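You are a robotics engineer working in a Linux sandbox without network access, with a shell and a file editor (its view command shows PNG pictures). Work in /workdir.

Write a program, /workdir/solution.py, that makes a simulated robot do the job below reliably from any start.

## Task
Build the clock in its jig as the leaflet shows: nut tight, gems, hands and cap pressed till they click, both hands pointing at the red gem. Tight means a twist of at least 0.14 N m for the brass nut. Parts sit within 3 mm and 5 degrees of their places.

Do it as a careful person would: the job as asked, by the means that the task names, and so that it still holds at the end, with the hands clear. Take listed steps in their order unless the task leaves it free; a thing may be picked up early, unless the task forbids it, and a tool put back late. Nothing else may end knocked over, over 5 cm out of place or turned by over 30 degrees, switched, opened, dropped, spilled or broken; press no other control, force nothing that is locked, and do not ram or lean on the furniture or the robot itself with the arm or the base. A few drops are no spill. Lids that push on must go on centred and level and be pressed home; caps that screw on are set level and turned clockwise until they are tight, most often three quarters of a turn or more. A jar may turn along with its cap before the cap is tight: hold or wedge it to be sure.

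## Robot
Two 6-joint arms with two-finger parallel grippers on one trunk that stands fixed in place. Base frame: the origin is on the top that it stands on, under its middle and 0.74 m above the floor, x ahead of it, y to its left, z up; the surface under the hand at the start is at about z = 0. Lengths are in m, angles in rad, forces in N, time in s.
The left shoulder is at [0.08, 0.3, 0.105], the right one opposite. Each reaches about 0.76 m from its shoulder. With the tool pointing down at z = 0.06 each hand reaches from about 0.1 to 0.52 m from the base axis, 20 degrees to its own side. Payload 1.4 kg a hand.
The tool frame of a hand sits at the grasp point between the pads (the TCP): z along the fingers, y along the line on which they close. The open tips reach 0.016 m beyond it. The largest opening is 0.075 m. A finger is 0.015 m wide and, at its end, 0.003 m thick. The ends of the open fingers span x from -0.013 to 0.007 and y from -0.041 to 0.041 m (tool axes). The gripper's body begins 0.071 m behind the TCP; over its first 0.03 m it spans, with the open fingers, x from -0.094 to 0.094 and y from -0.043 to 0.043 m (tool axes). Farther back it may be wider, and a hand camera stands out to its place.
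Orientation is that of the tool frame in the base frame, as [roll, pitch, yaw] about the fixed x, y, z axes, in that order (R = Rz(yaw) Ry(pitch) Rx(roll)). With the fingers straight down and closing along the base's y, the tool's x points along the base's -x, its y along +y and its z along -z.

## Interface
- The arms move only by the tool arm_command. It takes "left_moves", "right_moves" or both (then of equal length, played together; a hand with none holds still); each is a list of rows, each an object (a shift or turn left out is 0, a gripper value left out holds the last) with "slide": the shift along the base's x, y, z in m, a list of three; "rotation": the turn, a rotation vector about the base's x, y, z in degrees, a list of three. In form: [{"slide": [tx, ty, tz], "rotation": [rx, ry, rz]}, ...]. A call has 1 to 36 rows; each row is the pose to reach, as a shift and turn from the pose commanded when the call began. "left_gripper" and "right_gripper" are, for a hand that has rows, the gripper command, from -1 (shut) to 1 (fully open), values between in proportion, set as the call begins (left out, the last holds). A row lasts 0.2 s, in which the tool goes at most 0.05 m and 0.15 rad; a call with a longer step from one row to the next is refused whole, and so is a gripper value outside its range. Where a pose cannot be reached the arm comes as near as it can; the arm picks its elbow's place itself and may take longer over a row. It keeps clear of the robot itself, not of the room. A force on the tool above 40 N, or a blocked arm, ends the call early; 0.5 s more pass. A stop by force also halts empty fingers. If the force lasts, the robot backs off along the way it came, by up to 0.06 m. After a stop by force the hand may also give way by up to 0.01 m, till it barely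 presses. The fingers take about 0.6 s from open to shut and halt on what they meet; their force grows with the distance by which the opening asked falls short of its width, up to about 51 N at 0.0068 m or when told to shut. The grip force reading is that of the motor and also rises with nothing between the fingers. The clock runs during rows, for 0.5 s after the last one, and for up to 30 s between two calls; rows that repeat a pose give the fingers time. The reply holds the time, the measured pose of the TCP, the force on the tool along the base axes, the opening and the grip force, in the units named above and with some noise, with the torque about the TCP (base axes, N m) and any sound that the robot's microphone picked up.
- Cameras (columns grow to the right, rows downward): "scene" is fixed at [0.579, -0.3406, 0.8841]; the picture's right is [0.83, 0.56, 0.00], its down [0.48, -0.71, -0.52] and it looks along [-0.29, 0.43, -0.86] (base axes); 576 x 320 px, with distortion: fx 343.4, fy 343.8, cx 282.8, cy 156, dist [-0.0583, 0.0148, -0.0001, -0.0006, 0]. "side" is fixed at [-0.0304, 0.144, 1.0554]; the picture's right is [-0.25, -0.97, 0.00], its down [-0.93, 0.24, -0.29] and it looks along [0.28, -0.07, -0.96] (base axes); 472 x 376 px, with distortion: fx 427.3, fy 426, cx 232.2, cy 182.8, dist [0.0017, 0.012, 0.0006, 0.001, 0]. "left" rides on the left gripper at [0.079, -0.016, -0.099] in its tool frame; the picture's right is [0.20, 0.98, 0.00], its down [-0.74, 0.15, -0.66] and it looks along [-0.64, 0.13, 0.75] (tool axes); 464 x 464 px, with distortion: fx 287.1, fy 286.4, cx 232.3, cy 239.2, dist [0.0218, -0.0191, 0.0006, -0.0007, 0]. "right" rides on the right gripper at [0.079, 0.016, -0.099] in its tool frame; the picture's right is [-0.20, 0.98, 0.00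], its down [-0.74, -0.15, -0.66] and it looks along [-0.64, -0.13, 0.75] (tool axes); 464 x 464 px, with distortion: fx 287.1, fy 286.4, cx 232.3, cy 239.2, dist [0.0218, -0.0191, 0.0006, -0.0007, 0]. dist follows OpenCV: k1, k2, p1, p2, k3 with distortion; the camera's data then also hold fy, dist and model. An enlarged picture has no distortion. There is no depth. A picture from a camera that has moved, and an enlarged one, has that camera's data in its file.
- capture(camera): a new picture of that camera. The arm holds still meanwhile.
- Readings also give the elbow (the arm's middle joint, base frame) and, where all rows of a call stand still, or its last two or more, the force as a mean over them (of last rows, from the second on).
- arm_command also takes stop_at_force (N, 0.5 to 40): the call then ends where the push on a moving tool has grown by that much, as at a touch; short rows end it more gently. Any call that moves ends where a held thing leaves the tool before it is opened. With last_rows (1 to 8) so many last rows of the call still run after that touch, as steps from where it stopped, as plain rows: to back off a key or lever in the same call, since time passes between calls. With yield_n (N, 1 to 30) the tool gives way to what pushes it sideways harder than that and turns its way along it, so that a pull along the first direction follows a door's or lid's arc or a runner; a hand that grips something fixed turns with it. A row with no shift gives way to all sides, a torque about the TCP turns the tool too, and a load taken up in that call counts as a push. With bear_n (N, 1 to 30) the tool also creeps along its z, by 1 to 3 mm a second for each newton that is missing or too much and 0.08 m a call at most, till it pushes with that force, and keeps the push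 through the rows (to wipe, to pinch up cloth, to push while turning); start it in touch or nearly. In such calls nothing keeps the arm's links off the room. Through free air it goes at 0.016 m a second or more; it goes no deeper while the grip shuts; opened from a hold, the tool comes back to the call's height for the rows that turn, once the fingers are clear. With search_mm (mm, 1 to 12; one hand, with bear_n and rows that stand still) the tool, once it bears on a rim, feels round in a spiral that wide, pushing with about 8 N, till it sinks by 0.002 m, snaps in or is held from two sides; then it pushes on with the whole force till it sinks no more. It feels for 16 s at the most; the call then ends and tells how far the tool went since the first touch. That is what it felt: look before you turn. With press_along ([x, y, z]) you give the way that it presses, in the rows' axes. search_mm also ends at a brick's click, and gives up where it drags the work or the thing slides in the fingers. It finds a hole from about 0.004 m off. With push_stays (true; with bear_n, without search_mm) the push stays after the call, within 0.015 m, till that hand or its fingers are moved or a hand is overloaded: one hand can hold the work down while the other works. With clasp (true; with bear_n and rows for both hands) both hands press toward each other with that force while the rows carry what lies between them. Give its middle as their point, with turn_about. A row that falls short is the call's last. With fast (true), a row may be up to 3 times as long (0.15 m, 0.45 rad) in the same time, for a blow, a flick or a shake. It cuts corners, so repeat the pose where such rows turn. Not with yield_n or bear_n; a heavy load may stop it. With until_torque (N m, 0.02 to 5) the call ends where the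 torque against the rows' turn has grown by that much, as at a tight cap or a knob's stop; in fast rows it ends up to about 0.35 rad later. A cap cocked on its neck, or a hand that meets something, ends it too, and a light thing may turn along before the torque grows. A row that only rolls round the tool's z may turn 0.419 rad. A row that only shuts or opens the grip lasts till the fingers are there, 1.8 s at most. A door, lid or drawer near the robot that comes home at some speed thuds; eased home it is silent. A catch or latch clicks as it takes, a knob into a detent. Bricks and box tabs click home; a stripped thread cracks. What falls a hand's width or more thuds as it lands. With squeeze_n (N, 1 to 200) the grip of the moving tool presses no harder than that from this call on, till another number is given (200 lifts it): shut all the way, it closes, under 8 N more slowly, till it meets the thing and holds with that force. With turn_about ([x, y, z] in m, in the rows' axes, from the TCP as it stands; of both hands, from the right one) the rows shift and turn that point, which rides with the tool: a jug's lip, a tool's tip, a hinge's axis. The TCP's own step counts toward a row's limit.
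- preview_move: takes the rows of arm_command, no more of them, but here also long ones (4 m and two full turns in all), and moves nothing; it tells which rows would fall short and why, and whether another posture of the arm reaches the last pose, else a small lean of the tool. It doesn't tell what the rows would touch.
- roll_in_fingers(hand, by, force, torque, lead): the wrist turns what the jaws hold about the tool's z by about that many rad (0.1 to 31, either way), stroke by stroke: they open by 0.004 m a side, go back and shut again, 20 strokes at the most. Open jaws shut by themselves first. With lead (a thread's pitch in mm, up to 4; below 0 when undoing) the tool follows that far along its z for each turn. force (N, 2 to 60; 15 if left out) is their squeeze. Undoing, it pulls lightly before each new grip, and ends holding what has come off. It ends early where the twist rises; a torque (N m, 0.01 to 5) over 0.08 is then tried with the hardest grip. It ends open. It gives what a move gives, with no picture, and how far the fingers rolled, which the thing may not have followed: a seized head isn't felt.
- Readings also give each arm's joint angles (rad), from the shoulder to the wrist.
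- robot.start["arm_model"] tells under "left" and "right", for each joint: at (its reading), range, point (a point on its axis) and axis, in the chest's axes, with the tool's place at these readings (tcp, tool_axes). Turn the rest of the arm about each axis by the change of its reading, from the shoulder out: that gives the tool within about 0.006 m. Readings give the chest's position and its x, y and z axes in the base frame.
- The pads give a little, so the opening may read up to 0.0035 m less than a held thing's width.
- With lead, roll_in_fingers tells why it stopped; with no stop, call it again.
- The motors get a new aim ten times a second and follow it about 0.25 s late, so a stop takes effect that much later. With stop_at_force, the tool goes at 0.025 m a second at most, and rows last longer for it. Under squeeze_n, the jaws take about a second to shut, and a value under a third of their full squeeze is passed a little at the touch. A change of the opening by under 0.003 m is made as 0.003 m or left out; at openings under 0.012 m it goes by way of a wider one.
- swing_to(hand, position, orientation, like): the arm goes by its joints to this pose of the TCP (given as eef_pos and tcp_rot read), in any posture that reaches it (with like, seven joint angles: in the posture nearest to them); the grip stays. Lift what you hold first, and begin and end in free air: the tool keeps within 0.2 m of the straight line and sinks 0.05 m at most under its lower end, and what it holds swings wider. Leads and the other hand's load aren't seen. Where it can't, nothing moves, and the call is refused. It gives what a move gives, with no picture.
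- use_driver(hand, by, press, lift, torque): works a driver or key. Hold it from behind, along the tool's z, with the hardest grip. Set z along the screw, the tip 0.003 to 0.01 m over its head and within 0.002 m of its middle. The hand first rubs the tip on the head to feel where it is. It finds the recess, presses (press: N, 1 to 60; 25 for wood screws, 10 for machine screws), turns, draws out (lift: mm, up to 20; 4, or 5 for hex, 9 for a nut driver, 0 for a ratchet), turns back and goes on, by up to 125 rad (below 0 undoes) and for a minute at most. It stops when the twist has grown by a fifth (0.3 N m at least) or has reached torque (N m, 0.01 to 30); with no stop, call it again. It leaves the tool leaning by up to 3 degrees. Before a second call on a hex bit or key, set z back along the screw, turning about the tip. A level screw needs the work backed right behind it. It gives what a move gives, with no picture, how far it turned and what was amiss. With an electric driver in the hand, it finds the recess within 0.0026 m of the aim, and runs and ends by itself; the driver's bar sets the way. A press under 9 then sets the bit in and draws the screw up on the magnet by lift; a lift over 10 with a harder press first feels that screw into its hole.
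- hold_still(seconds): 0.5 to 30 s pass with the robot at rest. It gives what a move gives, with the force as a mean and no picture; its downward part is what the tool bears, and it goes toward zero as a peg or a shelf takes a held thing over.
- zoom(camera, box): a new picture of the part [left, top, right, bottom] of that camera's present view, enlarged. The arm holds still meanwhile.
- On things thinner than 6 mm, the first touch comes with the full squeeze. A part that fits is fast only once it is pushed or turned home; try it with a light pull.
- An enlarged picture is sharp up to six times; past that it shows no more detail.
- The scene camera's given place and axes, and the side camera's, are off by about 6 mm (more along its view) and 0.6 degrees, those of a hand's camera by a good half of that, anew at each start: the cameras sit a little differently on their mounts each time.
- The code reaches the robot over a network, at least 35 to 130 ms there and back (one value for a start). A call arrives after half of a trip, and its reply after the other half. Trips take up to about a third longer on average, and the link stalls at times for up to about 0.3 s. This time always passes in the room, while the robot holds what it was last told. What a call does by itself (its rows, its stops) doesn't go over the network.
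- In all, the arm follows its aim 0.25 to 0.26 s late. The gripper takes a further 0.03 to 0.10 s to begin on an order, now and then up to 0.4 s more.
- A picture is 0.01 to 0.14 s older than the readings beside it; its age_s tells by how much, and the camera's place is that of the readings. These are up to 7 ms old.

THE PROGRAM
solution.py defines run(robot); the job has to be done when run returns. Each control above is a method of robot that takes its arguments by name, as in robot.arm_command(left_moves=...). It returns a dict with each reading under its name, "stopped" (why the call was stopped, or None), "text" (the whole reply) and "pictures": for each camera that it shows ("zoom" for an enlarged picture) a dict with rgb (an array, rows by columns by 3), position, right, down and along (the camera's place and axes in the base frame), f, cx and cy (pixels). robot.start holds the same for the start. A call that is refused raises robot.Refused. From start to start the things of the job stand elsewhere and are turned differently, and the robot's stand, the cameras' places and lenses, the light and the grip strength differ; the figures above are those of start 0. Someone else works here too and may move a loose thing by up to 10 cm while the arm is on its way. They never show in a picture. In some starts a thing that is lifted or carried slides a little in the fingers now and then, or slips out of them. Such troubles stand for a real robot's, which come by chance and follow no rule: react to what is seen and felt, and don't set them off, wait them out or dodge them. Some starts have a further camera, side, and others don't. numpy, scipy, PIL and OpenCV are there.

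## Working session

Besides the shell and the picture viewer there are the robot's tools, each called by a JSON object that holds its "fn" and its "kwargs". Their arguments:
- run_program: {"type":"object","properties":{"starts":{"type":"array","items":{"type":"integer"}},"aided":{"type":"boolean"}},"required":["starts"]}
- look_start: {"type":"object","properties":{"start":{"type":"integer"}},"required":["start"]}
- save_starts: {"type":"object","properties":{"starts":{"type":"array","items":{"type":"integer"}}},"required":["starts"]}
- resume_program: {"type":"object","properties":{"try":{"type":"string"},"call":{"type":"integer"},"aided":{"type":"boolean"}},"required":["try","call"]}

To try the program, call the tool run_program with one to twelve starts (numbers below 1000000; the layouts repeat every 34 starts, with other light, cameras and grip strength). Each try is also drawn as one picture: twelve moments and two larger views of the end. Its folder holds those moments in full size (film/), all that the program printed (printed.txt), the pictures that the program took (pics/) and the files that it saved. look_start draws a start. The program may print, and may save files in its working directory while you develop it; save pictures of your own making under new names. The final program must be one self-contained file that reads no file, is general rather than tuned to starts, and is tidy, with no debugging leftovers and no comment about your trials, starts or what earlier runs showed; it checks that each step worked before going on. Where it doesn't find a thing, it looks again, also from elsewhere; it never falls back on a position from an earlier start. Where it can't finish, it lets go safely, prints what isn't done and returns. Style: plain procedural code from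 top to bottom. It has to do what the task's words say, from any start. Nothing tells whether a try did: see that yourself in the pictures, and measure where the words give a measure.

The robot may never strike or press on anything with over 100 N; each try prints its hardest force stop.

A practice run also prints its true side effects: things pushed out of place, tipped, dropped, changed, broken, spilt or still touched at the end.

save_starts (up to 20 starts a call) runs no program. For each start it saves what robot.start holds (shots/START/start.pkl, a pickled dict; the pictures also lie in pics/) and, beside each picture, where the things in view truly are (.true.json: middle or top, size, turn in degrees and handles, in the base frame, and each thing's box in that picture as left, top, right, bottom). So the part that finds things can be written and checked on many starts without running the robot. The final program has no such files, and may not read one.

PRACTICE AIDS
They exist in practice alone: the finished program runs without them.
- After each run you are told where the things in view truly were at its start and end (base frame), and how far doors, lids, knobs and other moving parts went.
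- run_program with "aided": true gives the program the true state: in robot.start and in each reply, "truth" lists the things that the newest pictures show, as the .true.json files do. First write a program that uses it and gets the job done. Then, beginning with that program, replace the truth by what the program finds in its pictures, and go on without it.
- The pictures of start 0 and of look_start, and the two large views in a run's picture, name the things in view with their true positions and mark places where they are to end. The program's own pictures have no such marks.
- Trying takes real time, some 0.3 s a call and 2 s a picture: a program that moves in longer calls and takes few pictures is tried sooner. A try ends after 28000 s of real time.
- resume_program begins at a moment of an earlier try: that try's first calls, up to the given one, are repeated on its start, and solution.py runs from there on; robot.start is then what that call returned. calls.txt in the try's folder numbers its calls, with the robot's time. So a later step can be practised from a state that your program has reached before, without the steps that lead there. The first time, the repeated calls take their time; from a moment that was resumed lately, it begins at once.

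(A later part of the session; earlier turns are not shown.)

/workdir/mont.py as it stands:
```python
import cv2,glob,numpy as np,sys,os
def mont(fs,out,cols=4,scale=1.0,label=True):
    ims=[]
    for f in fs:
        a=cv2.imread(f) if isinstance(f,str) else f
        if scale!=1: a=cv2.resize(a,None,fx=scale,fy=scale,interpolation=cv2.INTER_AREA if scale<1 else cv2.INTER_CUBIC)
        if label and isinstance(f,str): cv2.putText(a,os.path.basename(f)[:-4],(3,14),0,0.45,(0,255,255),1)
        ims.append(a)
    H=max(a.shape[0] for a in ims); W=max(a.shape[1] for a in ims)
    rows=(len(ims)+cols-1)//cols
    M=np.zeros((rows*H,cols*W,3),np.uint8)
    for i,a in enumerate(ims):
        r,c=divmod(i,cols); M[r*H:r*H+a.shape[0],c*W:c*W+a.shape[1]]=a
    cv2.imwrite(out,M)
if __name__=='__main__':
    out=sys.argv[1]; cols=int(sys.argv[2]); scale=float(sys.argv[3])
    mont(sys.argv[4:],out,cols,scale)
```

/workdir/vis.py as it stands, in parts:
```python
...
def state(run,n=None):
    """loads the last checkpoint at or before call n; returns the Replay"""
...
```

```bash
cd /workdir; cat lg.sh; wc -l runs/028_start1/log.txt; cut -c1-230 runs/028_start1/log.txt | head -230
```

```text
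#!/bin/bash
# lg.sh run from to [width]: log lines between two call numbers
awk -v a=$2 -v b=$3 '{n=substr($1,2)+0; if(n>=a&&n<=b) print}' runs/$1/log.txt | sed "s/; the commanded pose is now the measured one//g; s/, 'stopped in row [0-9]* ([a-z]* hand)': '[^']*'//; s/'press_along': \[0, 0, -1\]//; s/, /,/g" | cut -c1-${4:-170}
3315 runs/028_start1/log.txt
[0 1299s] start keys ['stopped', 'text', 'clock', 'chest position', 'chest axes', '4.07 times; it has an f, cx and cy of its own', 'pictures', 'arm_model'] 664.2
[0 1299s] CHECKPOINT resumed
[0 1300s] plan blue gem (285.9 -238.7 4.0 y-2.8 t0.1) right (285.1 -239.1 22.6 y-156.1 t170.1) lean 10.0 direct True 0.29
[4 1312s] inspect right blue gem (286.4 -237.4 4.8 y13.1 t0.8) q 0.68 s 0.76 moved [0.4, 1.2, 0.8] sunk -0.82
[7 1317s] gap 14.6 r[-0.2, 0.0, 0.1] s[0.5, -0.3, 0.7]
[9 1320s] in hand blue gem q 0.58 s 0.39 r[0.5, -0.0, -0.4] s[-1.2, 0.0, 1.2] [-0.2, 0.1, 15.1]
[11 1327s] host dial q 0.56 r[-0.1, -0.1, -0.4] s[1.5, -0.3, 0.4]
[12 1328s] in hand blue gem q 0.54 s 0.43 r[0.1, 0.2, -0.3] s[-0.2, -0.1, 0.5] [-0.4, -0.0, 15.6]
[12 1328s] off [0.4, 0.4, 16.2] 0.34
[15 1335s] settled [0.8, 0.1, 5.4]
[16 1399s]   > arm_command {'bear_n': 28, 'press_along': [0, 0, -1], 'search_mm': 6} {'the right tool went since the first touch': [-0.0012, 0.0007, -0.0002]}
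[16 1399s] pressed to [0.9, 4.1, -0.5] [0.2, -5.5, 9.3]
[17 1410s]   > arm_command {'bear_n': 28, 'press_along': [0, 0, -1]} {'heard': 'snap'}
[17 1410s] pressed to [-1.1, 4.1, -6.8] [0.8, -4.2, 27.0]
[18 1414s] relaxed to [-1.1, 4.1, -7.0] [1.9, -5.1, 27.3]
[19 1415s] host dial q 0.55 r[-0.6, 0.7, 0.1] s[-5.3, 0.7, -7.5]
[20 1416s] in hand blue gem q 0.57 s 0.41 r[-0.5, 2.1, 0.0] s[0.1, 0.0, -0.2] [-0.5, -0.0, 15.4]
[20 1416s] home at [0.6, 0.1, -0.2] r[-1.6, -1.5, 0.8] s[-4.8, 1.2, -7.0] 50.45
[23 1431s] placed blue gem
[23 1431s] CHECKPOINT blue gem
[23 1432s] plan blue gem (333.9 -86.8 12.0 y2.0 t0.1) left (333.4 -86.1 30.6 y125.5 t169.9) lean 10.0 direct True 0.52
[28 1452s] inspect left blue gem (333.3 -84.8 13.1 y5.3 t1.0) q 0.59 s 0.8 moved [-0.7, 2.0, 1.1] sunk -1.1
[32 1458s] gap 14.6 r[0.1, 0.2, 0.3] s[-0.6, -0.6, 0.1]
[34 1461s] in hand blue gem q 0.65 s 0.4 r[0.3, -0.5, -0.2] s[-2.0, -0.0, -0.3] [-0.5, -0.0, 14.3]
[36 1468s] host dial q 0.44 r[0.6, -1.0, -1.1] s[6.7, 0.3, 6.8]
[37 1469s] in hand blue gem q 0.77 s 0.73 r[0.7, 0.6, -0.5] s[-0.1, -0.1, 0.3] [-0.7, -0.0, 14.6]
[37 1469s] off [-5.5, 7.7, 5.9] 2.37
[38 1472s] settled [-0.9, 0.0, 10.5]
[39 1473s] host dial q 0.47 r[0.1, 0.1, -0.1] s[-1.2, 0.2, 1.7]
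[40 1474s] in hand blue gem q 0.68 s 0.67 r[-0.0, -0.9, -0.3] s[-0.2, 0.0, 0.1] [-0.8, -0.0, 14.7]
[40 1474s] off [-0.3, -0.9, 8.7] 0.89
[43 1479s] settled [0.7, -0.7, 6.8]
[44 1492s]   > arm_command {'bear_n': 28, 'press_along': [0, 0, -1], 'search_mm': 6} {'stopped': 'stopped in row 4 (left hand): it sank and bears again, or is held from two sides; the commanded pose is now the measured one', 'the 
[44 1492s] pressed to [-0.4, 1.5, 0.2] [-1.4, -0.4, 3.0]
[45 1493s] host dial q 0.49 r[0.0, 0.1, 0.7] s[0.1, 0.7, -0.8]
[46 1494s] in hand blue gem q 0.68 s 0.68 r[-0.1, 0.5, 0.1] s[0.2, 0.0, -0.1] [-0.7, 0.0, 14.6]
[46 1494s] home at [-0.5, 0.6, 1.2] r[0.2, 0.3, 0.1] s[-1.7, 0.7, 0.5] 50.55
[49 1498s] placed blue gem
[49 1498s] CHECKPOINT blue gem
[49 1498s] plan blue gem (110.0 -37.9 4.1 y-173.1 t30.9) left (111.8 -37.7 19.4 y6.9 t160.9) lean 50.0 direct False 1.84
[52 1509s] inspect left blue gem (111.3 -38.0 3.2 y-154.1 t29.1) q 0.67 s 0.82 moved [1.4, -0.1, -0.8] sunk 0.87
[55 1514s] gap 14.6 r[-0.2, 0.1, 0.2] s[0.6, -0.8, 0.1]
[57 1516s] in hand blue gem q 0.72 s 0.4 r[-1.3, -1.2, 1.6] s[-0.2, 0.2, -1.1] [0.2, 0.0, 11.2]
[57 1516s] lay (99.0 27.0 16.8 y98.1 t140.0) (100.1 20.6 4.2 y-64.3 t8.9)
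[59 1528s] in hand blue gem q 0.52 s 0.09 r[-0.0, -0.4, 0.1] s[-0.2, -0.0, 0.2] [0.1, 0.0, 11.4]
[68 1545s] inspect failed blue gem None
[69 1548s] inspect failed blue gem None
[71 1554s] search ['blue gem', 'gem'] [80.0, 8.2, 0.0] 1 [('blue gem', '(104.9 21.3 4.1 y4.5 t30.7)')]
[71 1554s] plan blue gem (104.9 21.3 4.1 y4.5 t30.7) left (114.1 22.1 19.2 y-175.5 t149.3) lean 0.0 direct True 0.3
[73 1561s] inspect failed blue gem None
[74 1563s] inspect failed blue gem None
[76 1569s] search ['blue gem', 'gem'] [120.0, 8.2, 0.0] 1 [('blue gem', '(105.3 20.2 4.1 y5.4 t30.7)')]
[76 1569s] plan blue gem (105.3 20.2 4.1 y5.4 t30.7) left (114.5 21.0 19.2 y-174.5 t149.3) lean 0.0 direct True 0.3
[78 1574s] inspect left blue gem (104.8 18.6 3.5 y-1.2 t31.3) q 0.64 s 0.87 moved [-0.5, -1.6, -0.7] sunk 0.64
[81 1579s] gap 14.6 r[0.3, -0.2, -0.1] s[0.7, -0.1, -1.0]
[83 1581s] in hand blue gem q 0.81 s 0.78 r[0.3, 0.3, 0.2] s[1.9, 0.2, -1.0] [1.1, 0.2, 13.2]
[86 1589s] host dial q 0.51 r[0.1, 0.4, -0.0] s[-0.8, 0.8, 0.2]
[87 1590s] in hand blue gem q 0.75 s 0.74 r[-0.1, 0.2, 0.2] s[0.5, -0.1, -0.6] [1.6, 0.1, 12.6]
[87 1590s] off [-1.1, 0.0, 14.2] 0.59
[88 1591s] settled [0.4, 0.7, 5.7]
[89 1601s]   > arm_command {'bear_n': 28, 'press_along': [0, 0, -1], 'search_mm': 6} {'stopped': 'stopped in row 4 (left hand): it sank and bears again, or is held from two sides; the commanded pose is now the measured one', 'the 
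[89 1601s] pressed to [-0.1, -0.1, -0.1] [1.7, -2.3, 10.7]
[90 1601s] host dial q 0.51 r[-0.0, 0.1, -0.9] s[-0.3, -0.8, -0.6]
[91 1602s] in hand blue gem q 0.77 s 0.71 r[0.6, 1.5, 0.1] s[0.2, -0.1, 0.1] [1.7, 0.0, 12.7]
[91 1602s] home at [-0.3, 0.1, 0.3] r[0.1, 1.2, -0.1] s[-0.5, 0.6, -0.2] -39.23
[94 1613s] placed blue gem
[94 1613s] CHECKPOINT blue gem
[94 1614s] plan green gem (69.0 -84.4 4.0 y0.5 t0.2) left (69.0 -84.6 21.7 y75.9 t179.8) lean 0.0 direct True 0.02
[95 1617s]   > arm_command {} {'the left forearm leant on something, up to 11 N': ''}
[96 1618s]   > arm_command {} {'the left forearm leant on something, up to 9 N': ''}
[97 1618s]   > arm_command {} {'the left forearm leant on something, up to 9 N': ''}
[98 1619s]   > arm_command {} {'the left forearm leant on something, up to 9 N': ''}
[99 1620s]   > arm_command {} {'the left forearm leant on something, up to 9 N': ''}
[100 1620s]   > arm_command {} {'the left forearm leant on something, up to 9 N': ''}
[101 1621s]   > arm_command {} {'the left forearm leant on something, up to 9 N': ''}
[102 1622s]   > arm_command {} {'the left forearm leant on something, up to 9 N': ''}
[103 1622s]   > arm_command {} {'the left forearm leant on something, up to 9 N': ''}
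[104 1623s]   > arm_command {} {'the left forearm leant on something, up to 9 N': ''}
[105 1624s]   > arm_command {} {'the left forearm leant on something, up to 9 N': ''}
[106 1625s] inspect left green gem (68.2 -82.3 4.5 y-173.4 t0.9) q 0.7 s 0.84 moved [-0.9, 2.1, 0.5] sunk -0.48
[106 1625s] plan green gem (68.2 -82.3 4.0 y-173.4 t0.9) left (68.0 -82.8 21.7 y72.2 t179.1) lean 0.0 direct True 0.03
[107 1626s]   > arm_command {} {'the left forearm leant on something, up to 10 N': ''}
[108 1627s]   > arm_command {} {'the left forearm leant on something, up to 10 N': ''}
[109 1627s]   > arm_command {} {'the left forearm leant on something, up to 10 N': ''}
[110 1628s]   > arm_command {} {'the left forearm leant on something, up to 10 N': ''}
[111 1629s]   > arm_command {} {'the left forearm leant on something, up to 10 N': ''}
[112 1629s]   > arm_command {} {'the left forearm leant on something, up to 10 N': ''}
[113 1630s]   > arm_command {} {'the left forearm leant on something, up to 10 N': ''}
[114 1631s]   > arm_command {} {'the left forearm leant on something, up to 10 N': ''}
[115 1631s]   > arm_command {} {'the left forearm leant on something, up to 10 N': ''}
[116 1632s]   > arm_command {} {'the left forearm leant on something, up to 10 N': ''}
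[117 1633s]   > arm_command {} {'the left forearm leant on something, up to 10 N': ''}
[118 1633s] inspect left green gem (68.2 -82.2 4.5 y-3.8 t0.9) q 0.7 s 0.84 moved [0.0, 0.1, 0.5] sunk -0.51
[118 1633s] plan green gem (68.2 -82.2 4.0 y-3.8 t0.9) left (68.1 -82.7 21.7 y76.5 t179.1) lean 0.0 direct True 0.03
[119 1635s]   > arm_command {} {'the left forearm leant on something, up to 10 N': ''}
[120 1635s]   > arm_command {} {'the left forearm leant on something, up to 10 N': ''}
[121 1636s]   > arm_command {} {'the left forearm leant on something, up to 10 N': ''}
[122 1637s]   > arm_command {} {'the left forearm leant on something, up to 9 N': ''}
[123 1637s]   > arm_command {} {'the left forearm leant on something, up to 9 N': ''}
[124 1638s]   > arm_command {} {'the left forearm leant on something, up to 9 N': ''}
[125 1639s]   > arm_command {} {'the left forearm leant on something, up to 9 N': ''}
[126 1639s]   > arm_command {} {'the left forearm leant on something, up to 9 N': ''}
[127 1640s]   > arm_command {} {'the left forearm leant on something, up to 9 N': ''}
[128 1641s]   > arm_command {} {'the left forearm leant on something, up to 9 N': ''}
[129 1641s]   > arm_command {} {'the left forearm leant on something, up to 9 N': ''}
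[130 1642s] inspect left green gem (68.2 -82.3 4.3 y-148.8 t1.1) q 0.7 s 0.83 moved [-0.1, -0.1, 0.3] sunk -0.25
[130 1642s] plan green gem (68.2 -82.3 4.0 y-148.8 t1.1) left (67.9 -82.8 21.7 y61.1 t178.9) lean 0.0 direct True 0.04
[131 1644s]   > arm_command {} {'the left forearm leant on something, up to 9 N': ''}
[132 1644s]   > arm_command {} {'the left forearm leant on something, up to 9 N': ''}
[133 1645s]   > arm_command {} {'the left forearm leant on something, up to 9 N': ''}
[134 1646s]   > arm_command {} {'the left forearm leant on something, up to 9 N': ''}
[135 1646s]   > arm_command {} {'the left forearm leant on something, up to 9 N': ''}
[136 1647s]   > arm_command {} {'the left forearm leant on something, up to 9 N': ''}
[137 1648s]   > arm_command {} {'the left forearm leant on something, up to 9 N': ''}
[138 1649s]   > arm_command {} {'the left forearm leant on something, up to 9 N': ''}
[139 1649s]   > arm_command {} {'the left forearm leant on something, up to 9 N': ''}
[140 1650s]   > arm_command {} {'the left forearm leant on something, up to 9 N': ''}
[141 1650s]   > arm_command {} {'the left forearm leant on something, up to 9 N': ''}
[142 1651s] inspect left green gem (68.1 -82.3 4.4 y-149.1 t1.0) q 0.7 s 0.83 moved [-0.0, 0.0, 0.4] sunk -0.41
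[142 1652s] plan green gem (106.3 -140.1 4.1 y97.6 t31.0) left (105.1 -131.3 19.4 y97.6 t149.0) lean 0.0 direct True 0.17
[143 1656s]   > arm_command {} {'the left forearm leant on something, up to 9 N': ''}
[145 1658s] inspect left green gem (108.0 -140.9 4.1 y99.5 t30.9) q 0.57 s 0.64 moved [1.7, -0.8, 0.0] sunk -0.03
[148 1663s] gap 14.6 r[0.0, -0.1, -0.1] s[-0.8, -0.0, -0.1]
[150 1665s] in hand green gem q 0.61 s 0.37 r[-0.2, -0.2, -0.2] s[-0.4, 0.1, 0.2] [-0.0, 0.1, 14.1]
[152 1671s] host dial q 0.45 r[-0.0, -0.5, 0.9] s[-0.0, 0.1, 0.1]
[153 1672s] in hand green gem q 0.78 s 0.71 r[0.5, -0.4, 0.0] s[0.1, -0.1, -0.3] [0.1, 0.1, 13.8]
[153 1672s] off [-1.5, -1.4, 17.6] 0.42
[156 1680s] settled [-0.1, -0.1, 6.3]
[157 1748s]   > arm_command {'bear_n': 28, 'press_along': [0, 0, -1], 'search_mm': 6} {'the left tool went since the first touch': [-0.0016, -0.0021, -0.0002]}
[157 1748s] pressed to [0.1, 4.2, 2.0] [4.5, 1.8, 11.5]
[158 1757s]   > arm_command {'bear_n': 28, 'press_along': [0, 0, -1]} {'heard': 'snap'}
[158 1757s] pressed to [2.5, 3.5, -1.8] [4.0, 0.7, 28.2]
[159 1761s] relaxed to [2.5, 3.5, -1.8] [4.2, 1.1, 28.3]
[160 1762s] host dial q 0.46 r[0.2, 0.7, 0.2] s[-3.3, -1.4, -4.2]
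[161 1763s] in hand green gem q 0.78 s 0.72 r[0.7, 0.7, 0.2] s[0.3, -0.0, -0.4] [0.3, 0.1, 13.4]
[161 1763s] home at [0.8, 0.3, 1.7] r[2.1, -0.4, -1.4] s[-4.2, -1.5, -1.5] 148.54
[164 1778s] placed green gem
[164 1778s] CHECKPOINT green gem
[164 1778s] plan green gem (294.3 -87.2 12.0 y-0.9 t0.2) right (294.5 -87.1 29.7 y-130.6 t179.8) lean 0.0 direct True 0.23
[168 1795s] inspect right green gem (295.9 -87.0 11.5 y-16.6 t1.2) q 0.47 s 0.51 moved [1.6, 0.3, -0.5] sunk 0.47
[172 1803s] gap 14.4 r[-0.1, 0.2, 0.1] s[-1.2, -0.0, 0.2]
[174 1805s] in hand green gem q 0.72 s 0.7 r[0.8, 0.0, -0.1] s[-1.5, -0.0, 0.8] [-0.3, 0.0, 14.3]
[177 1816s] host dial q 0.57 r[-0.2, -0.4, 1.2] s[2.3, 2.8, 3.6]
[178 1817s] in hand green gem q 0.71 s 0.77 r[-0.9, 0.1, -0.1] s[-0.2, 0.0, 0.2] [-0.5, -0.0, 14.5]
[178 1817s] off [4.4, -2.9, 8.9] 0.46
[179 1818s] settled [-0.7, -1.2, 11.5]
[180 1819s] host dial q 0.58 r[-0.1, -0.1, -0.1] s[0.0, -0.7, -0.5]
[181 1819s] in hand green gem q 0.76 s 0.79 r[-0.0, 0.1, -0.1] s[0.0, -0.0, -0.0] [-0.4, -0.0, 14.4]
[181 1819s] off [-2.5, -0.9, 12.1] 0.57
[184 1824s] settled [0.5, 0.0, 6.5]
[185 1896s]   > arm_command {'bear_n': 28, 'press_along': [0, 0, -1], 'search_mm': 6} {'the right tool went since the first touch': [-0.0017, 0.0018, -0.0002]}
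[185 1896s] pressed to [-0.6, -4.4, -0.4] [1.8, -5.4, 10.8]
[186 1912s]   > arm_command {'bear_n': 28, 'press_along': [0, 0, -1]} {'heard': 'snap'}
[186 1912s] pressed to [1.7, -5.1, -6.8] [5.5, -3.1, 27.3]
[187 1919s] relaxed to [1.6, -5.1, -6.8] [5.4, -5.1, 26.8]
[188 1920s] host dial q 0.59 r[-0.5, 0.6, -1.4] s[-3.0, 0.2, -7.6]
[189 1922s] in hand green gem q 0.78 s 0.8 r[-0.1, 1.7, -0.1] s[0.0, 0.1, 0.0] [-0.5, 0.1, 14.5]
[189 1922s] home at [0.3, 0.3, -0.0] r[0.8, -0.7, -0.3] s[-4.4, 0.8, -6.7] -110.04
[192 1939s] placed green gem
[192 1939s] CHECKPOINT green gem
[192 1939s] plan green gem (475.4 66.2 4.0 y2.3 t0.0) left (474.6 67.6 22.8 y121.3 t165.0) lean 15.0 direct True 0.64
[195 1953s] inspect left green gem (475.0 70.4 5.6 y-160.8 t1.2) q 0.71 s 0.79 moved [-0.5, 4.2, 1.6] sunk -1.55
[202 1961s] gap 14.6 r[-0.1, 0.3, 0.0] s[-0.9, -0.8, -0.5]
[204 1964s] in hand green gem q 0.51 s -0.14 r[-0.1, -2.9, 0.0] s[-2.4, -0.0, 0.2] [-1.9, -0.0, 14.4]
[207 1973s] host dial q 0.35 r[0.1, -0.5, -0.4] s[6.6, -1.5, 7.3]
[208 1974s] in hand green gem q 0.77 s 0.65 r[0.9, 3.6, -0.5] s[-0.1, -0.1, 0.8] [-2.2, -0.1, 15.3]
[208 1974s] off [1.1, -8.7, 7.3] 4.39
[210 1982s] settled [-0.6, 1.4, 10.9]
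[211 1983s] host dial q 0.39 r[0.4, -0.7, -0.4] s[-1.3, -1.2, 1.5]
[212 1984s] in hand green gem q 0.63 s 0.51 r[0.2, 0.2, -0.3] s[-0.3, 0.0, 0.5] [-2.6, -0.0, 15.8]
[212 1984s] off [-2.5, 2.0, 7.9] 0.74
[214 1987s] settled [-0.1, -0.1, 7.1]
[215 2070s]   > arm_command {'bear_n': 28, 'press_along': [0, 0, -1], 'search_mm': 6} {'the left tool went since the first touch': [-0.0006, -0.0014, -0.0004]}
[215 2070s] pressed to [2.2, -1.4, 1.6] [3.6, 3.1, 7.6]
[216 2084s]   > arm_command {'bear_n': 28, 'press_along': [0, 0, -1]} {'heard': 'snap'}
[216 2084s] pressed to [1.5, -4.0, -5.2] [0.4, 4.5, 25.8]
[217 2090s] relaxed to [1.5, -4.0, -5.2] [-0.5, 4.5, 26.6]
[218 2091s] host dial q 0.45 r[0.2, 1.4, 0.0] s[-3.9, 0.1, -5.6]
[219 2092s] in hand green gem q 0.62 s 0.38 r[0.9, 2.1, -0.1] s[0.2, -0.0, -0.3] [-2.5, -0.0, 15.5]
[219 2092s] home at [0.5, -0.7, 1.3] r[2.6, -0.9, -0.1] s[-4.6, -0.1, -5.1] -108.83
[222 2109s] placed green gem
[222 2109s] CHECKPOINT green gem
[222 2109s] plan green gem (68.1 -82.3 4.0 y-149.1 t1.0) left (67.9 -82.8 21.7 y74.1 t179.0) lean 0.0 direct True 0.19
[223 2115s]   > arm_command {} {'the left forearm leant on something, up to 6 N': ''}
[224 2116s]   > arm_command {} {'the left forearm leant on something, up to 5 N': ''}
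[225 2116s]   > arm_command {} {'the left forearm leant on something, up to 4 N': ''}
[226 2117s]   > arm_command {} {'the left forearm leant on something, up to 4 N': ''}
[227 2118s]   > arm_command {} {'the right upper arm leant on something, up to 4 N': ''}
[228 2119s]   > arm_command {} {'the right upper arm leant on something, up to 4 N': ''}
[229 2119s]   > arm_command {} {'the right upper arm leant on something, up to 4 N': ''}
[230 2120s]   > arm_command {} {'the right upper arm leant on something, up to 4 N': ''}
[231 2121s]   > arm_command {} {'the right upper arm leant on something, up to 4 N': ''}
[232 2121s]   > arm_command {} {'the right upper arm leant on something, up to 4 N': ''}
[233 2122s]   > arm_command {} {'the right upper arm leant on something, up to 4 N': ''}
[234 2123s] inspect left green gem (67.8 -82.4 4.2 y2.5 t1.2) q 0.71 s 0.85 moved [-0.3, -0.1, 0.2] sunk -0.2
[234 2123s] plan green gem (67.8 -82.4 4.0 y2.5 t1.2) left (67.7 -83.0 21.7 y81.2 t178.8) lean 0.0 direct True 0.17
[235 2125s]   > arm_command {} {'the left forearm leant on something, up to 6 N': ''}
[236 2125s]   > arm_command {} {'the left forearm leant on something, up to 5 N': ''}
[237 2126s]   > arm_command {} {'the left forearm leant on something, up to 5 N': ''}
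[238 2126s]   > arm_command {} {'the right upper arm leant on something, up to 5 N': ''}
[239 2127s]   > arm_command {} {'the right upper arm leant on something, up to 5 N': ''}
[240 2128s]   > arm_command {} {'the right upper arm leant on something, up to 5 N': ''}
[241 2129s]   > arm_command {} {'the right upper arm leant on something, up to 5 N': ''}
[242 2129s]   > arm_command {} {'the right upper arm leant on something, up to 5 N': ''}
[243 2130s]   > arm_command {} {'the right upper arm leant on something, up to 5 N': ''}
[244 2131s]   > arm_command {} {'the right upper arm leant on something, up to 5 N': ''}
[245 2131s]   > arm_command {} {'the right upper arm leant on something, up to 5 N': ''}
[246 2132s] inspect left green gem (67.6 -82.7 4.4 y125.2 t1.1) q 0.71 s 0.84 moved [-0.2, -0.3, 0.4] sunk -0.42
[246 2132s] plan green gem (67.6 -82.7 4.0 y125.2 t1.1) left (67.5 -83.3 21.7 y71.9 t178.9) lean 0.0 direct True 0.2
[247 2133s]   > arm_command {} {'the right upper arm leant on something, up to 5 N': ''}
[248 2134s]   > arm_command {} {'the right upper arm leant on something, up to 5 N': ''}
[249 2135s]   > arm_command {} {'the right upper arm leant on something, up to 5 N': ''}
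[250 2135s]   > arm_command {} {'the right upper arm leant on something, up to 5 N': ''}
[251 2136s]   > arm_command {} {'the right upper arm leant on something, up to 5 N': ''}
[252 2137s]   > arm_command {} {'the right upper arm leant on something, up to 5 N': ''}
[253 2138s]   > arm_command {} {'the right upper arm leant on something, up to 5 N': ''}
[254 2138s]   > arm_command {} {'the right upper arm leant on something, up to 5 N': ''}
[255 2139s]   > arm_command {} {'the right upper arm leant on something, up to 5 N': ''}
[256 2140s]   > arm_command {} {'the right upper arm leant on something, up to 5 N': ''}
[257 2141s]   > arm_command {} {'the right upper arm leant on something, up to 5 N': ''}
[258 2141s] inspect left green gem (67.7 -82.7 4.4 y3.1 t1.2) q 0.7 s 0.86 moved [0.0, -0.0, 0.3] sunk -0.33
[258 2142s] plan green gem (67.7 -82.7 4.0 y3.1 t1.2) left (67.5 -83.3 21.7 y71.5 t178.8) lean 0.0 direct True 0.17
[259 2143s]   > arm_command {} {'the right upper arm leant on something, up to 5 N': ''}
[260 2143s]   > arm_command {} {'the right upper arm leant on something, up to 5 N': ''}
[261 2144s]   > arm_command {} {'the right upper arm leant on something, up to 5 N': ''}
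[262 2145s]   > arm_command {} {'the right upper arm leant on something, up to 5 N': ''}
[263 2145s]   > arm_command {} {'the right upper arm leant on something, up to 5 N': ''}
[264 2146s]   > arm_command {} {'the right upper arm leant on something, up to 5 N': ''}
[265 2147s]   > arm_command {} {'the right upper arm leant on something, up to 5 N': ''}
[266 2147s]   > arm_command {} {'the right upper arm leant on something, up to 5 N': ''}
```

```bash
cd /workdir && cat src/60_plan.py src/37_moving.py
```

```text
# ---------------------------------------------------------------- choosing grasps

# Width between the pads, and how high over the part's underside the finger tips end, in mm; the squeeze in N.
GRIPS = {"movement": (8, 19, 200), "rubber washer": (24, -2.5, 7), "steel washer": (22, -2.5, 20), "nut": (22, 1, 200),
         "hour hand": (14, 1.2, 200), "minute hand": (14, 1.2, 200), "cap": (13, 1.2, 200), **dict.fromkeys(GEMS, (16, 1.7, 200))}
HOVER = 0.022


def width_of(kind):
    return GRIPS[kind][0] * MM


def open_gap(kind):
    return width_of(kind) + (14 if kind == "movement" else 9) * MM


def grasp(kind, azimuth, lean, higher):
    """A pose of the tool in the part's frame."""
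    R = hand_turn(azimuth, lean)
    across, depth = 0.0, 3.5 * MM
    if abs(lean) < 38 * DEG:
        across = np.clip(8 * np.sin(lean), -3, 3) * MM
        depth = (waist(kind)[2] - GRIPS[kind][1] * MM - (6.25 * MM - abs(across)) * abs(np.sin(lean))) / np.cos(lean)
    return pose(R, waist(kind) - R @ [0.25 * MM + across, 0, 0.016 - depth + higher])


def strain(hand, T, rise, margin):
    """How awkward it is to hold T and to rise from it; infinite where the joints have less than margin left."""
    (q, low), (_, high) = joints_for(hand, T), joints_for(hand, shifted(T, rise * UP))
    room = min(low, high)
    reach = np.linalg.norm((T[:3, 3] - ARM_BASE[hand])[:2])
    return np.inf if room < margin else 2 * max(0.3 - room, 0) + 0.06 * abs(q[5]) + 0.15 * abs(q[4]) + 7 * max(reach - 0.44, 0)


def ways_to_pick(thing, room):
    """Yields the grasps that can be reached, the easiest first."""
    kind, T = thing.kind, thing.T
    if kind not in POINTED:
        T = pose(turn(UP * np.arctan2(T[1, 2], T[0, 2])) @ turn([0, tilt_of(T), 0]), T[:3, 3])
    ways = []
    for azimuth in (-15, 0, 15, 165, 180, 195) if "hand" in kind else range(0, 360, 15):
        for lean in range(-180, 180, 5):
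            R = T[:3, :3] @ hand_turn(azimuth * DEG, lean * DEG)
            if R[2, 2] < -np.cos(41 * DEG) and abs(R[2, 1]) < 0.2:
                G = T @ grasp(kind, azimuth * DEG, lean * DEG, 0)
                for hand in HANDS:
                    cost = strain(hand, G, HOVER, 0.06) + abs(lean) * DEG + 0.3 * np.arccos(-R[2, 2]) + 3 * abs(R[2, 1])
                    if np.linalg.norm((tool(hand) - G)[:3, 3]) < 0.05:
                        cost += 0.4 * np.linalg.norm(difference(tool(hand), G)[:3]) - 0.4
                    ways += [(cost + 0.4 * higher, hand, azimuth, lean, higher) for higher in (0, 1, 2, 3) if cost < np.inf]
    for cost, hand, azimuth, lean, higher in sorted(ways):
        G = T @ grasp(kind, azimuth * DEG, lean * DEG, higher * MM)
        if fits(room, G, open_gap(kind)):
            yield Record(cost=cost, hand=hand, T=G, inside=inverse(G) @ T, lean=lean * DEG, key=(hand, lean, azimuth * (kind in POINTED)))


def way_to_set(hand, kind, inside, step, room, margin):
    """The easiest pose of the tool that puts the held part in one of the step's free seats, or None."""
    ways = []
    for seat in step.seats:
        for spin in [0] if kind in POINTED else range(0, 360, 10):
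            spun = seat @ level((0, 0, 0), spin * DEG)
            T = step.host.T @ spun @ inverse(inside)
            ways.append(Record(cost=strain(hand, T, step.entry + 0.012, margin), seat=seat, spun=spun, T=T))
    for way in sorted(ways, key=lambda way: way.cost):
        if way.cost < np.inf and fits(room, shifted(way.T, (step.drop + 4 * MM) * UP), open_gap(kind)):
            return way
    return None


def free_spots(thing):
    """Free places on the table that both arms reach, the best first."""
    spots = [0.27, 0.0, 0] + grid([0.17, 0.3, 0], 0.01)
    taken = height_map(all_but(thing), 0.07 if thing.kind in POINTED else 0.04)
    spots = spots[height_at(taken, spots) == 0]
    left, right = (np.linalg.norm(spots - ARM_BASE[hand], axis=1) for hand in HANDS)
    spots, chosen = spots[np.argsort(np.maximum(left, right - 0.04))], []
    for spot in spots:
        if len(chosen) < 6 and all(np.linalg.norm(spot - rest) > 0.04 for rest in chosen):
            chosen.append(spot)
    return chosen


def way_to_lay(hand, kind, inside, spots, room, margin):
    """A pose of the tool that lays the held part on the table, as upright as can be and handy for the left arm."""
    ways = []
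    for rank, spot in enumerate(spots):
        for heading in bearing_of(hand, spot) + np.arange(-105, 106, 15) * DEG:
            for lean in np.arange(-35, 41, 5) * DEG:
                R = hand_turn(heading, lean) @ inside[:3, :3]
                cost = 2 * tilt_of(R) + 0.3 * abs(lean) + 0.04 * rank
                if kind in POINTED:
                    cost += 8 * tilt_of(R) + 0.6 * abs(wrap(yaw_of(R) - bearing_of("left", spot)))
                ways.append((cost, spot, R))
    best = None
    for cost, spot, R in sorted(ways, key=lambda way: way[0]):
        if best and cost > best.cost:
            break
        T = by_waist(kind, R, spot + UP * waist_height(kind, R, 0.0)) @ inverse(inside)
        cost += strain(hand, T, HOVER, margin)
        if cost < (best.cost if best else np.inf) and fits(room, shifted(T, (3 if "washer" in kind else 1) * MM * UP), open_gap(kind)):
            best = Record(cost=cost, T=T)
    return best


def plan(thing, step):
    """A grasp that takes the part straight to a seat, else one that lays it handier on the table, else None."""
    room = room_around(all_but(thing))
    picks, best, endings = [], None, {}
    for pick in ways_to_pick(thing, room):
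        if best and pick.cost > best.total:
            break
        picks.append(pick)
        if abs(pick.lean) < 33 * DEG and thing.kind != "gem":
            if pick.key not in endings:
                endings[pick.key] = way_to_set(pick.hand, thing.kind, pick.inside, step, room, 0.08)
            pick.total, pick.direct = pick.cost + (endings[pick.key].cost if endings[pick.key] else np.inf), True
            if pick.total < (best.total if best else np.inf):
                best = pick
    if best and best.total < 1.6:
        return best
    spots, tried = free_spots(thing), set()
    for pick in picks:
        if pick.key not in tried and len(tried) < 6:
            tried.add(pick.key)
            laying = way_to_lay(pick.hand, thing.kind, pick.inside, spots, room, 0.06)
            if laying and 1.0 + 0.5 * (pick.cost + laying.cost) < (best.total if best else np.inf):
                best = Record(**{**vars(pick), "total": 1.0 + 0.5 * (pick.cost + laying.cost), "direct": False})
    return best


# ---------------------------------------------------------------- moving clear of things

SHOULDER = np.eye(6)[1]
LIFTS = (0, 0.06, 0.12, 0.2, 0.3, 0.45)
lenses = {}


def corners_of(kind):
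    return np.concatenate([piece.points for piece in SHAPES[kind]])


def gripper_points(gap):
    """Points on the finger ends and on the rest of the gripper, in the tool frame."""
    half = gap / 2 / MM
    ends = [(x, side * (half + y), z) for z, heel, thick in ((16, -6, 3), (9, -11.6, 4.2), (2, -17.3, 5.4), (-11.3, -28, 7.7))
            for x in np.linspace(heel, 6.5, 4) for y in (0, thick) for side in (1, -1)]
    rest = [(x, side * (half + y), z) for x, y, z in ((-53, 13, -35), (-23, 15, -35), (7, 17, -35), (7, 27, -58), (-23, 20, -58), (-53, 13, -58), (-94, 4, -62))
            for side in (1, -1)]
    rest += [(x, side * y, z) for x, y in ((-94, 25), (-70, 43), (-44, 43), (-18, 43), (8, 43), (45, 20)) for side in (1, 0, -1) for z in (-71, -86, -101)]
    rest += [(x, y, z) for x in (78, 95, 112) for y in (-33, 0, 33) for z in (-98, -115, -132)]
    rest += [(x, y, z) for x in (-82, -63, -44, -25, -6) for y in (-40, 0, 40) for z in (-120, -140, -160, -180, -200)]
    return np.array(ends) * MM, np.array(rest) * MM


def clearance(heights, points):
    return np.min(points[..., 2] - height_at(heights, points))


def room_around(among):
    return Record(fine=height_map(among, 1.5 * MM), wide=height_map(among, 10 * MM))


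def fits(room, T, gap):
    ends, rest = gripper_points(gap)
    return clearance(room.fine, placed(T, ends)) > 0.3 * MM and clearance(room.wide, placed(T, rest)) > 4 * MM


def joint_way(hand, corners, step=0.09):
    way = []
    for a, b in zip(corners, corners[1:]):
        count = int(np.ceil(np.abs(b - a).max() / step))
        way += [pose_at(hand, a + (b - a) * (i + 1) / count) for i in range(count)]
        way += way[-1:]
    return way


def travel(hand, T, held=None):
    """Goes to T by the joints, lifted at the shoulder as far as it takes to pass over everything."""
    trim[hand] = 0.0
    first, last = joints_for(hand, tool(hand))[0], joints_for(hand, T)[0]
    points = np.concatenate(gripper_points(opening[hand]) + ((placed(held.inside, corners_of(held.thing.kind)),) if held else ()))
    heights = height_map([thing for thing in things if not held or thing is not held.thing], 15 * MM)
    best = (-np.inf, None)
    for up, down in sorted(((a, b) for a in LIFTS for b in LIFTS), key=sum):
        corners = [first, first - up * SHOULDER, last - down * SHOULDER, last]
        clear = min(clearance(heights, placed(step, points)) for step in [pose_at(hand, corners[1])] + joint_way(hand, corners[1:3], 0.04))
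        best = max(best, (clear, corners), key=lambda entry: entry[0])
        if clear > 15 * MM:
            break
    follow(hand, joint_way(hand, best[1]) or [T])


def settle(hand, T, aside, height):
    """Takes up what the soft joints leave undone. Every move scatters a little, so it asks less with each try."""
    for allowed in 1.1 ** np.arange(10):
        miss = difference(T, tool(hand))
        if np.linalg.norm(miss / [3 * DEG, 3 * DEG, 3 * DEG, aside, aside, height]) < allowed:
            return True
        follow(hand, [T], 0.01)
        if np.linalg.norm(reading[hand + "_contact_force"]) > 20:
            raise Trouble(f"something is in the way of the {hand} hand")
    return False


def park(hand):
    q = np.array([90 * DEG if hand == "left" else -90 * DEG, -0.45, 2.0, 1.35, 0, 0])
    if np.abs(joints_for(hand, tool(hand))[0] - q).max() > 0.2:
        travel(hand, pose_at(hand, q))


def partner(hand):
    return HANDS[1 - HANDS.index(hand)]


def bearing_of(hand, point):
    return np.arctan2(*(point - ARM_BASE[hand])[1::-1])


def viewpoint(hand, point, room, distance=0.22, aside=0.0):
    """A tool pose from which the hand's camera sees the point clear of the fingers, or None."""
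    poses = []
    for lean in np.arange(-10, 61, 10) * DEG:
        for heading in np.arange(-100, 101, 20) * DEG:
            for away in np.array([1, 0.85, 1.2, 1.4]) * distance:
                R = hand_turn(bearing_of(hand, point) + heading, lean)
                T = pose(R, point - R @ placed(mount(hand), away * unit(np.array([0, -0.4, 1]))))
                poses.append((abs(heading - aside) + 1.5 * abs(lean) + 2 * abs(away / distance - 1), T))
    for _, T in sorted(poses, key=lambda entry: entry[0]):
        if joints_for(hand, T)[1] > 0.06 and fits(room, shifted(T, -0.02 * UP), FULL_GAP):
            return T
    return None


def take(hand, box=None):
    picture = call("capture", camera=hand)["pictures"][hand] if box is None else call("zoom", camera=hand, box=box)["pictures"]["zoom"]
    read_pose[hand] = camera_pose(picture) @ inverse(mount_given[hand])
    return view_of(hand, picture)


def close_up(hand, point, radius):
    """An enlarged picture of what lies within radius of the point."""
    lens, size = lenses[hand], lenses[hand].size
    lens.T = tool(hand) @ mount(hand)
    lens.eye = lens.T[:3, 3]
    half = int(np.clip(radius / pixel_size(lens, point), size.min() / 12, size.min() / 2))
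    middle = np.clip(project(lens, point), half, size - half).astype(int)
    return take(hand, [int(edge) for edge in (*(middle - half), *(middle + half))])
```

View /workdir/runs/028_start1/film.png

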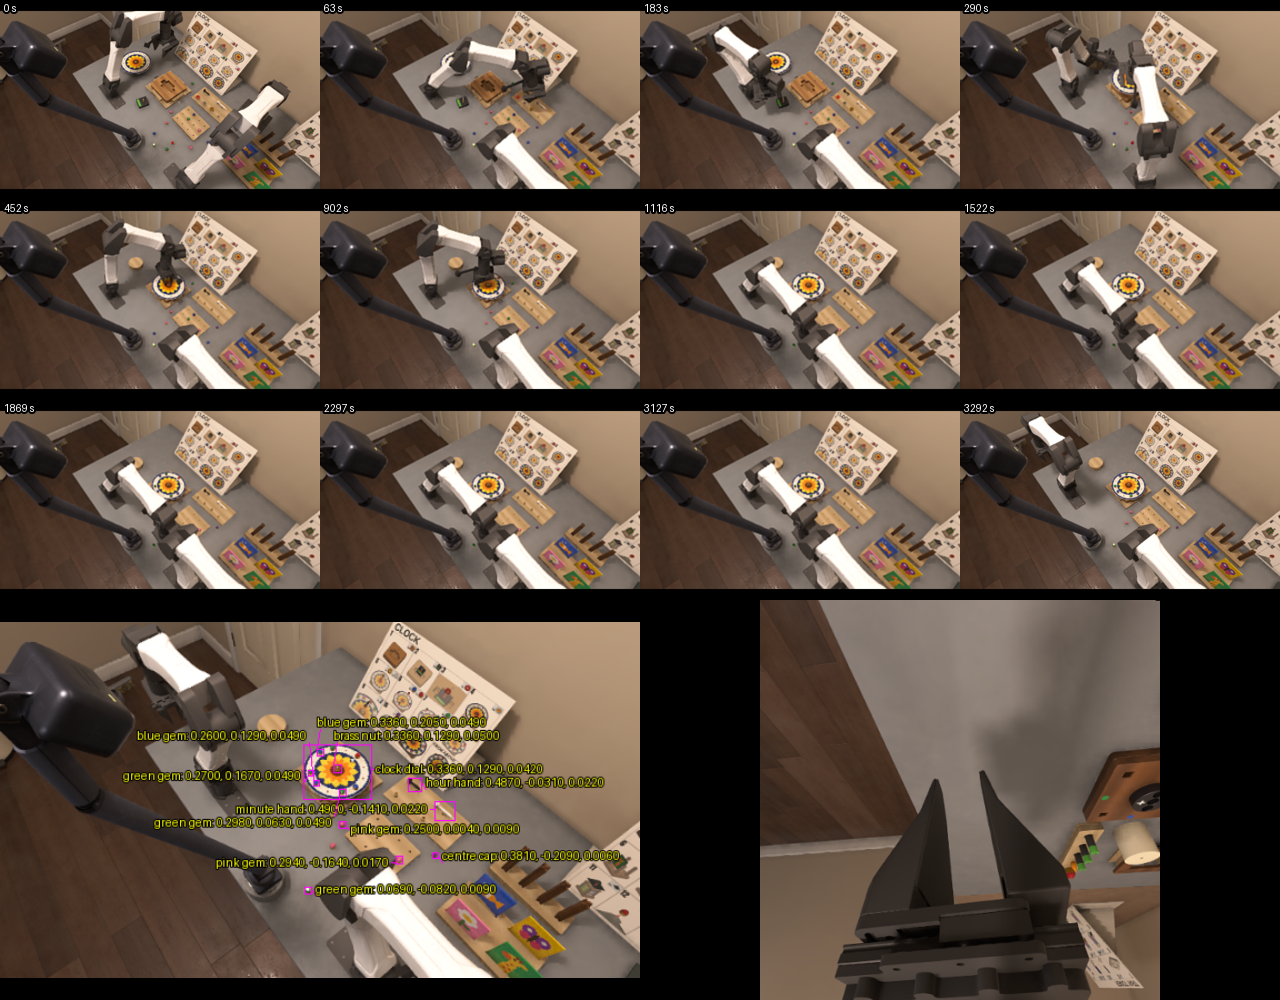

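```bash
cd /workdir; ls runs/028_start1 runs/028_start1/film | head -40; grep -c leant runs/028_start1/log.txt; grep leant runs/028_start1/log.txt | sed 's/.*{.the/the/; s/up to.*//' | sort | uniq -c; sed -n 396,402p runs/028_start1/calls.txt | cut -c1-400; cat vis.py
```

```text
runs/028_start1:
calls.txt
film
film.png
log.txt
pics
printed.txt
rec.pkl
solution.py
state_0.pkl
state_164.pkl
state_192.pkl
state_222.pkl
state_23.pkl
state_49.pkl
state_94.pkl

runs/028_start1/film:
00_0s.png
01_63s.png
02_183s.png
03_290s.png
04_452s.png
05_902s.png
06_1116s.png
07_1522s.png
08_1869s.png
09_2297s.png
10_3127s.png
11_3292s.png
2691
     55 the left forearm leant on something, 
   2636 the right upper arm leant on something, 
396 846.5 s zoom
397 850.4 s arm_command
398 851.1 s arm_command
399 851.9 s arm_command
400 852.7 s arm_command
401 853.5 s arm_command
402 854.2 s arm_command
# offline helpers: from vis import *
import glob,pickle,sys,time
exec(''.join(open(f).read() for f in sorted(glob.glob('/workdir/src/*.py'))))
from mont import mont
np.set_printoptions(precision=2,suppress=True,linewidth=170)
def begin(start):
    take_readings(start)
    for h in HANDS:
        if h in start['pictures']:
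            mount_given[h]=inverse(read_pose[h])@camera_pose(start['pictures'][h]); f=view_of(h,start['pictures'][h]); lenses[h]=Record(K=f.K,dist=f.dist,size=np.array(f.rgb.shape[1::-1]))
def draw(view,items,scale=1,crop=None,flip=True):
    im=cv2.resize(view.raw[:,:,::-1].astype(np.uint8),None,fx=scale,fy=scale,interpolation=cv2.INTER_CUBIC); allp=[]
    for shape,T in items:
        P,N,C=outline_of(view,shape,T,600); P=P[in_sight(view,P)]
        uv=(project(view,P)+.5)*scale-.5; allp.append(uv)
        for u in uv: cv2.circle(im,tuple(np.round(u*16).astype(int)),8,(0,255,0),-1,cv2.LINE_AA,4)
    if crop and allp and len(np.concatenate(allp)):
        a=np.concatenate(allp); c=(a.min(0)+a.max(0))/2; r=int(np.ptp(a,axis=0).max()/2*1.25+8)
        im=cv2.resize(cv2.getRectSubPix(im,(2*r,2*r),tuple(map(float,c))),(crop,crop),interpolation=cv2.INTER_AREA)
    return im[::-1,::-1].copy() if flip else im
def text(im,s):
    cv2.putText(im,str(s),(3,13),0,.45,(0,0,0),3); cv2.putText(im,str(s),(3,13),0,.45,(0,255,255),1); return im
NAME={}
def log(*a): pass
def dm(d): return 'r%s s%s'%(np.round(d[:3]/DEG,1).tolist(),np.round(d[3:]/MM,1).tolist())
def where(T): return '(%.1f %.1f %.1f y%.1f t%.1f)'%(*T[:3,3]/MM,yaw_of(T)/DEG,tilt_of(T)/DEG)
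from replay import Replay
def state(run,n=None):
    """loads the last checkpoint at or before call n; returns the Replay"""
    R=Replay(run); begin(R.start); fs=sorted((int(f.split('_')[-1][:-4]),f) for f in glob.glob(R.dir+'/state_*.pkl'))
    fs=[f for k,f in fs if n is None or k<=n]
    if fs:
        for k,v in pickle.load(open(fs[-1],'rb')).items():
            g=globals().get(k,{})
            if isinstance(g,list): g[:]=v
            else: g.update(v)
    return R
def view_at(R,n):
    for c in R.calls[max(n-12,0):n]:
        if isinstance(c[2],dict): take_readings(c[2])
    r=R.reply(n)
    return view_of(R.calls[n-1][1]['camera'],list(r['pictures'].values())[0])
def pictures_of(R): return [i+1 for i in sorted(R.pic)]
import json
def truth_list(s): return list({(t['name'],tuple(t['centre'])):t for f in glob.glob(f'/workdir/shots/{int(s)%34}/pics/*.true.json') for t in json.load(open(f))['things']}.values())
def truth(s): return {t['name']:t for t in truth_list(s)}
```

```bash
cd /workdir && python3 -c "
import cv2
im=cv2.imread('runs/028_start1/film/07_1522s.png'); print(im.shape)
cv2.imwrite('v/a.png',cv2.resize(im[80:360,120:560],None,fx=2.5,fy=2.5,interpolation=cv2.INTER_CUBIC))
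from vis import *
R=state('028_start1',94)
for n in (95,96,100,107,230):
    c=R.calls[n-1]; r=c[2]
    print(n,{k:r[k] for k in r if 'joint' in k or 'elbow' in k or 'eef' in k or 'force' in k})
print(R.calls[94][2]['text'])
"

```

```text
(400, 640, 3)
95 {'left_eef_pos': [0.1017, -0.0624, 0.0791], 'left_contact_force': [2.2, 4.6, -1.5], 'left_grasp_force': 0.1, 'left_joint angles': [1.466, 0.485, 0.0, 1.393, 1.208, 1.548, -0.161], 'left_elbow': [0.075, 0.1581, 0.3389], 'right_eef_pos': [0.0553, -0.4615, 0.1632], 'right_contact_force': [-0.2, -0.9, -1.0], 'right_grasp_force': 0.1, 'right_joint angles': [-1.625, -0.449, 0.0, 2.004, 1.358, 1.536, -0.042], 'right_elbow': [0.065, -0.2051, 0.3432], "left joints allow a turn about the tool's z of": [0.0, -2.269]}
96 {'left_eef_pos': [0.1017, -0.0624, 0.0787], 'left_contact_force': [0.7, 5.9, -0.3], 'left_grasp_force': 0.0, 'left_joint angles': [1.466, 0.487, 0.0, 1.393, 1.208, 1.548, -0.162], 'left_elbow': [0.075, 0.1571, 0.3381], 'right_eef_pos': [0.0553, -0.4615, 0.1632], 'right_contact_force': [0.2, -1.4, 0.8], 'right_grasp_force': 0.0, 'right_joint angles': [-1.625, -0.449, 0.0, 2.004, 1.358, 1.536, -0.042], 'right_elbow': [0.065, -0.2051, 0.3432], "left joints allow a turn about the tool's z of": [0.0, -2.269]}
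100 {'left_eef_pos': [0.1017, -0.0622, 0.0788], 'left_contact_force': [1.1, 4.3, 0.5], 'left_grasp_force': 0.0, 'left_joint angles': [1.466, 0.487, 0.0, 1.393, 1.21, 1.548, -0.162], 'left_elbow': [0.075, 0.1571, 0.3381], 'right_eef_pos': [0.0553, -0.4615, 0.1632], 'right_contact_force': [1.2, -1.1, 0.5], 'right_grasp_force': 0.0, 'right_joint angles': [-1.625, -0.449, 0.0, 2.004, 1.358, 1.536, -0.042], 'right_elbow': [0.065, -0.2051, 0.3432], "left joints allow a turn about the tool's z of": [0.0, -2.269]}
107 {'left_eef_pos': [0.1017, -0.0621, 0.079], 'left_contact_force': [0.9, 4.0, 0.4], 'left_grasp_force': 0.0, 'left_joint angles': [1.466, 0.487, 0.0, 1.391, 1.21, 1.548, -0.162], 'left_elbow': [0.075, 0.1571, 0.3381], 'right_eef_pos': [0.0553, -0.4615, 0.1631], 'right_contact_force': [0.1, -1.3, 1.4], 'right_grasp_force': 0.1, 'right_joint angles': [-1.625, -0.449, 0.0, 2.004, 1.358, 1.536, -0.042], 'right_elbow': [0.065, -0.206, 0.3429], "left joints allow a turn about the tool's z of": [0.0, -2.269]}
230 {'left_eef_pos': [0.1094, -0.0742, 0.0796], 'left_contact_force': [1.4, 1.3, 0.3], 'left_grasp_force': 0.0, 'left_joint angles': [1.449, 0.531, 0.0, 1.323, 1.227, 1.548, -0.168], 'left_elbow': [0.0789, 0.1479, 0.333], 'right_eef_pos': [0.057, -0.4645, 0.1649], 'right_contact_force': [0.6, 0.1, 0.6], 'right_grasp_force': 0.1, 'right_joint angles': [-1.578, -0.445, 0.0, 1.993, 1.353, 1.581, -0.003], 'right_elbow': [0.0609, -0.2061, 0.343], "left joints allow a turn about the tool's z of": [0.0, -2.269]}
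clock: 850.4
left_eef_pos: [0.1017, -0.0624, 0.0791]
left_tcp_rot: [-3.127, 0.06, 1.515]
left_contact_force: [2.2, 4.6, -1.5]
left_wrist_torque: [0.0, 0.03, 0.01]
left_finger_gap: 0.0246
left_grasp_force: 0.1
left_joint angles: [1.466, 0.485, 0.0, 1.393, 1.208, 1.548, -0.161]
left_elbow: [0.075, 0.1581, 0.3389]
left hand out of reach, approached as far as the arm can: row 12 (row 12: the arm would meet the other arm; short by 0.037 m and 0.122 rad)
right_eef_pos: [0.0553, -0.4615, 0.1632]
right_tcp_rot: [3.117, 0.232, 1.56]
right_contact_force: [-0.2, -0.9, -1.0]
right_wrist_torque: [-0.04, 0.01, 0.01]
right_finger_gap: 0.0246
right_grasp_force: 0.1
right_joint angles: [-1.625, -0.449, 0.0, 2.004, 1.358, 1.536, -0.042]
right_elbow: [0.065, -0.2051, 0.3432]
left joints allow a turn about the tool's z of: [0.0, -2.269]
the left forearm leant on something, up to 11 N
chest position: [0.0, -0.0002, 0.105]
chest axes: [[1.0, 0.0, 0.0], [0.0, 1.0, 0.0], [0.0, 0.0, 1.0]]
```

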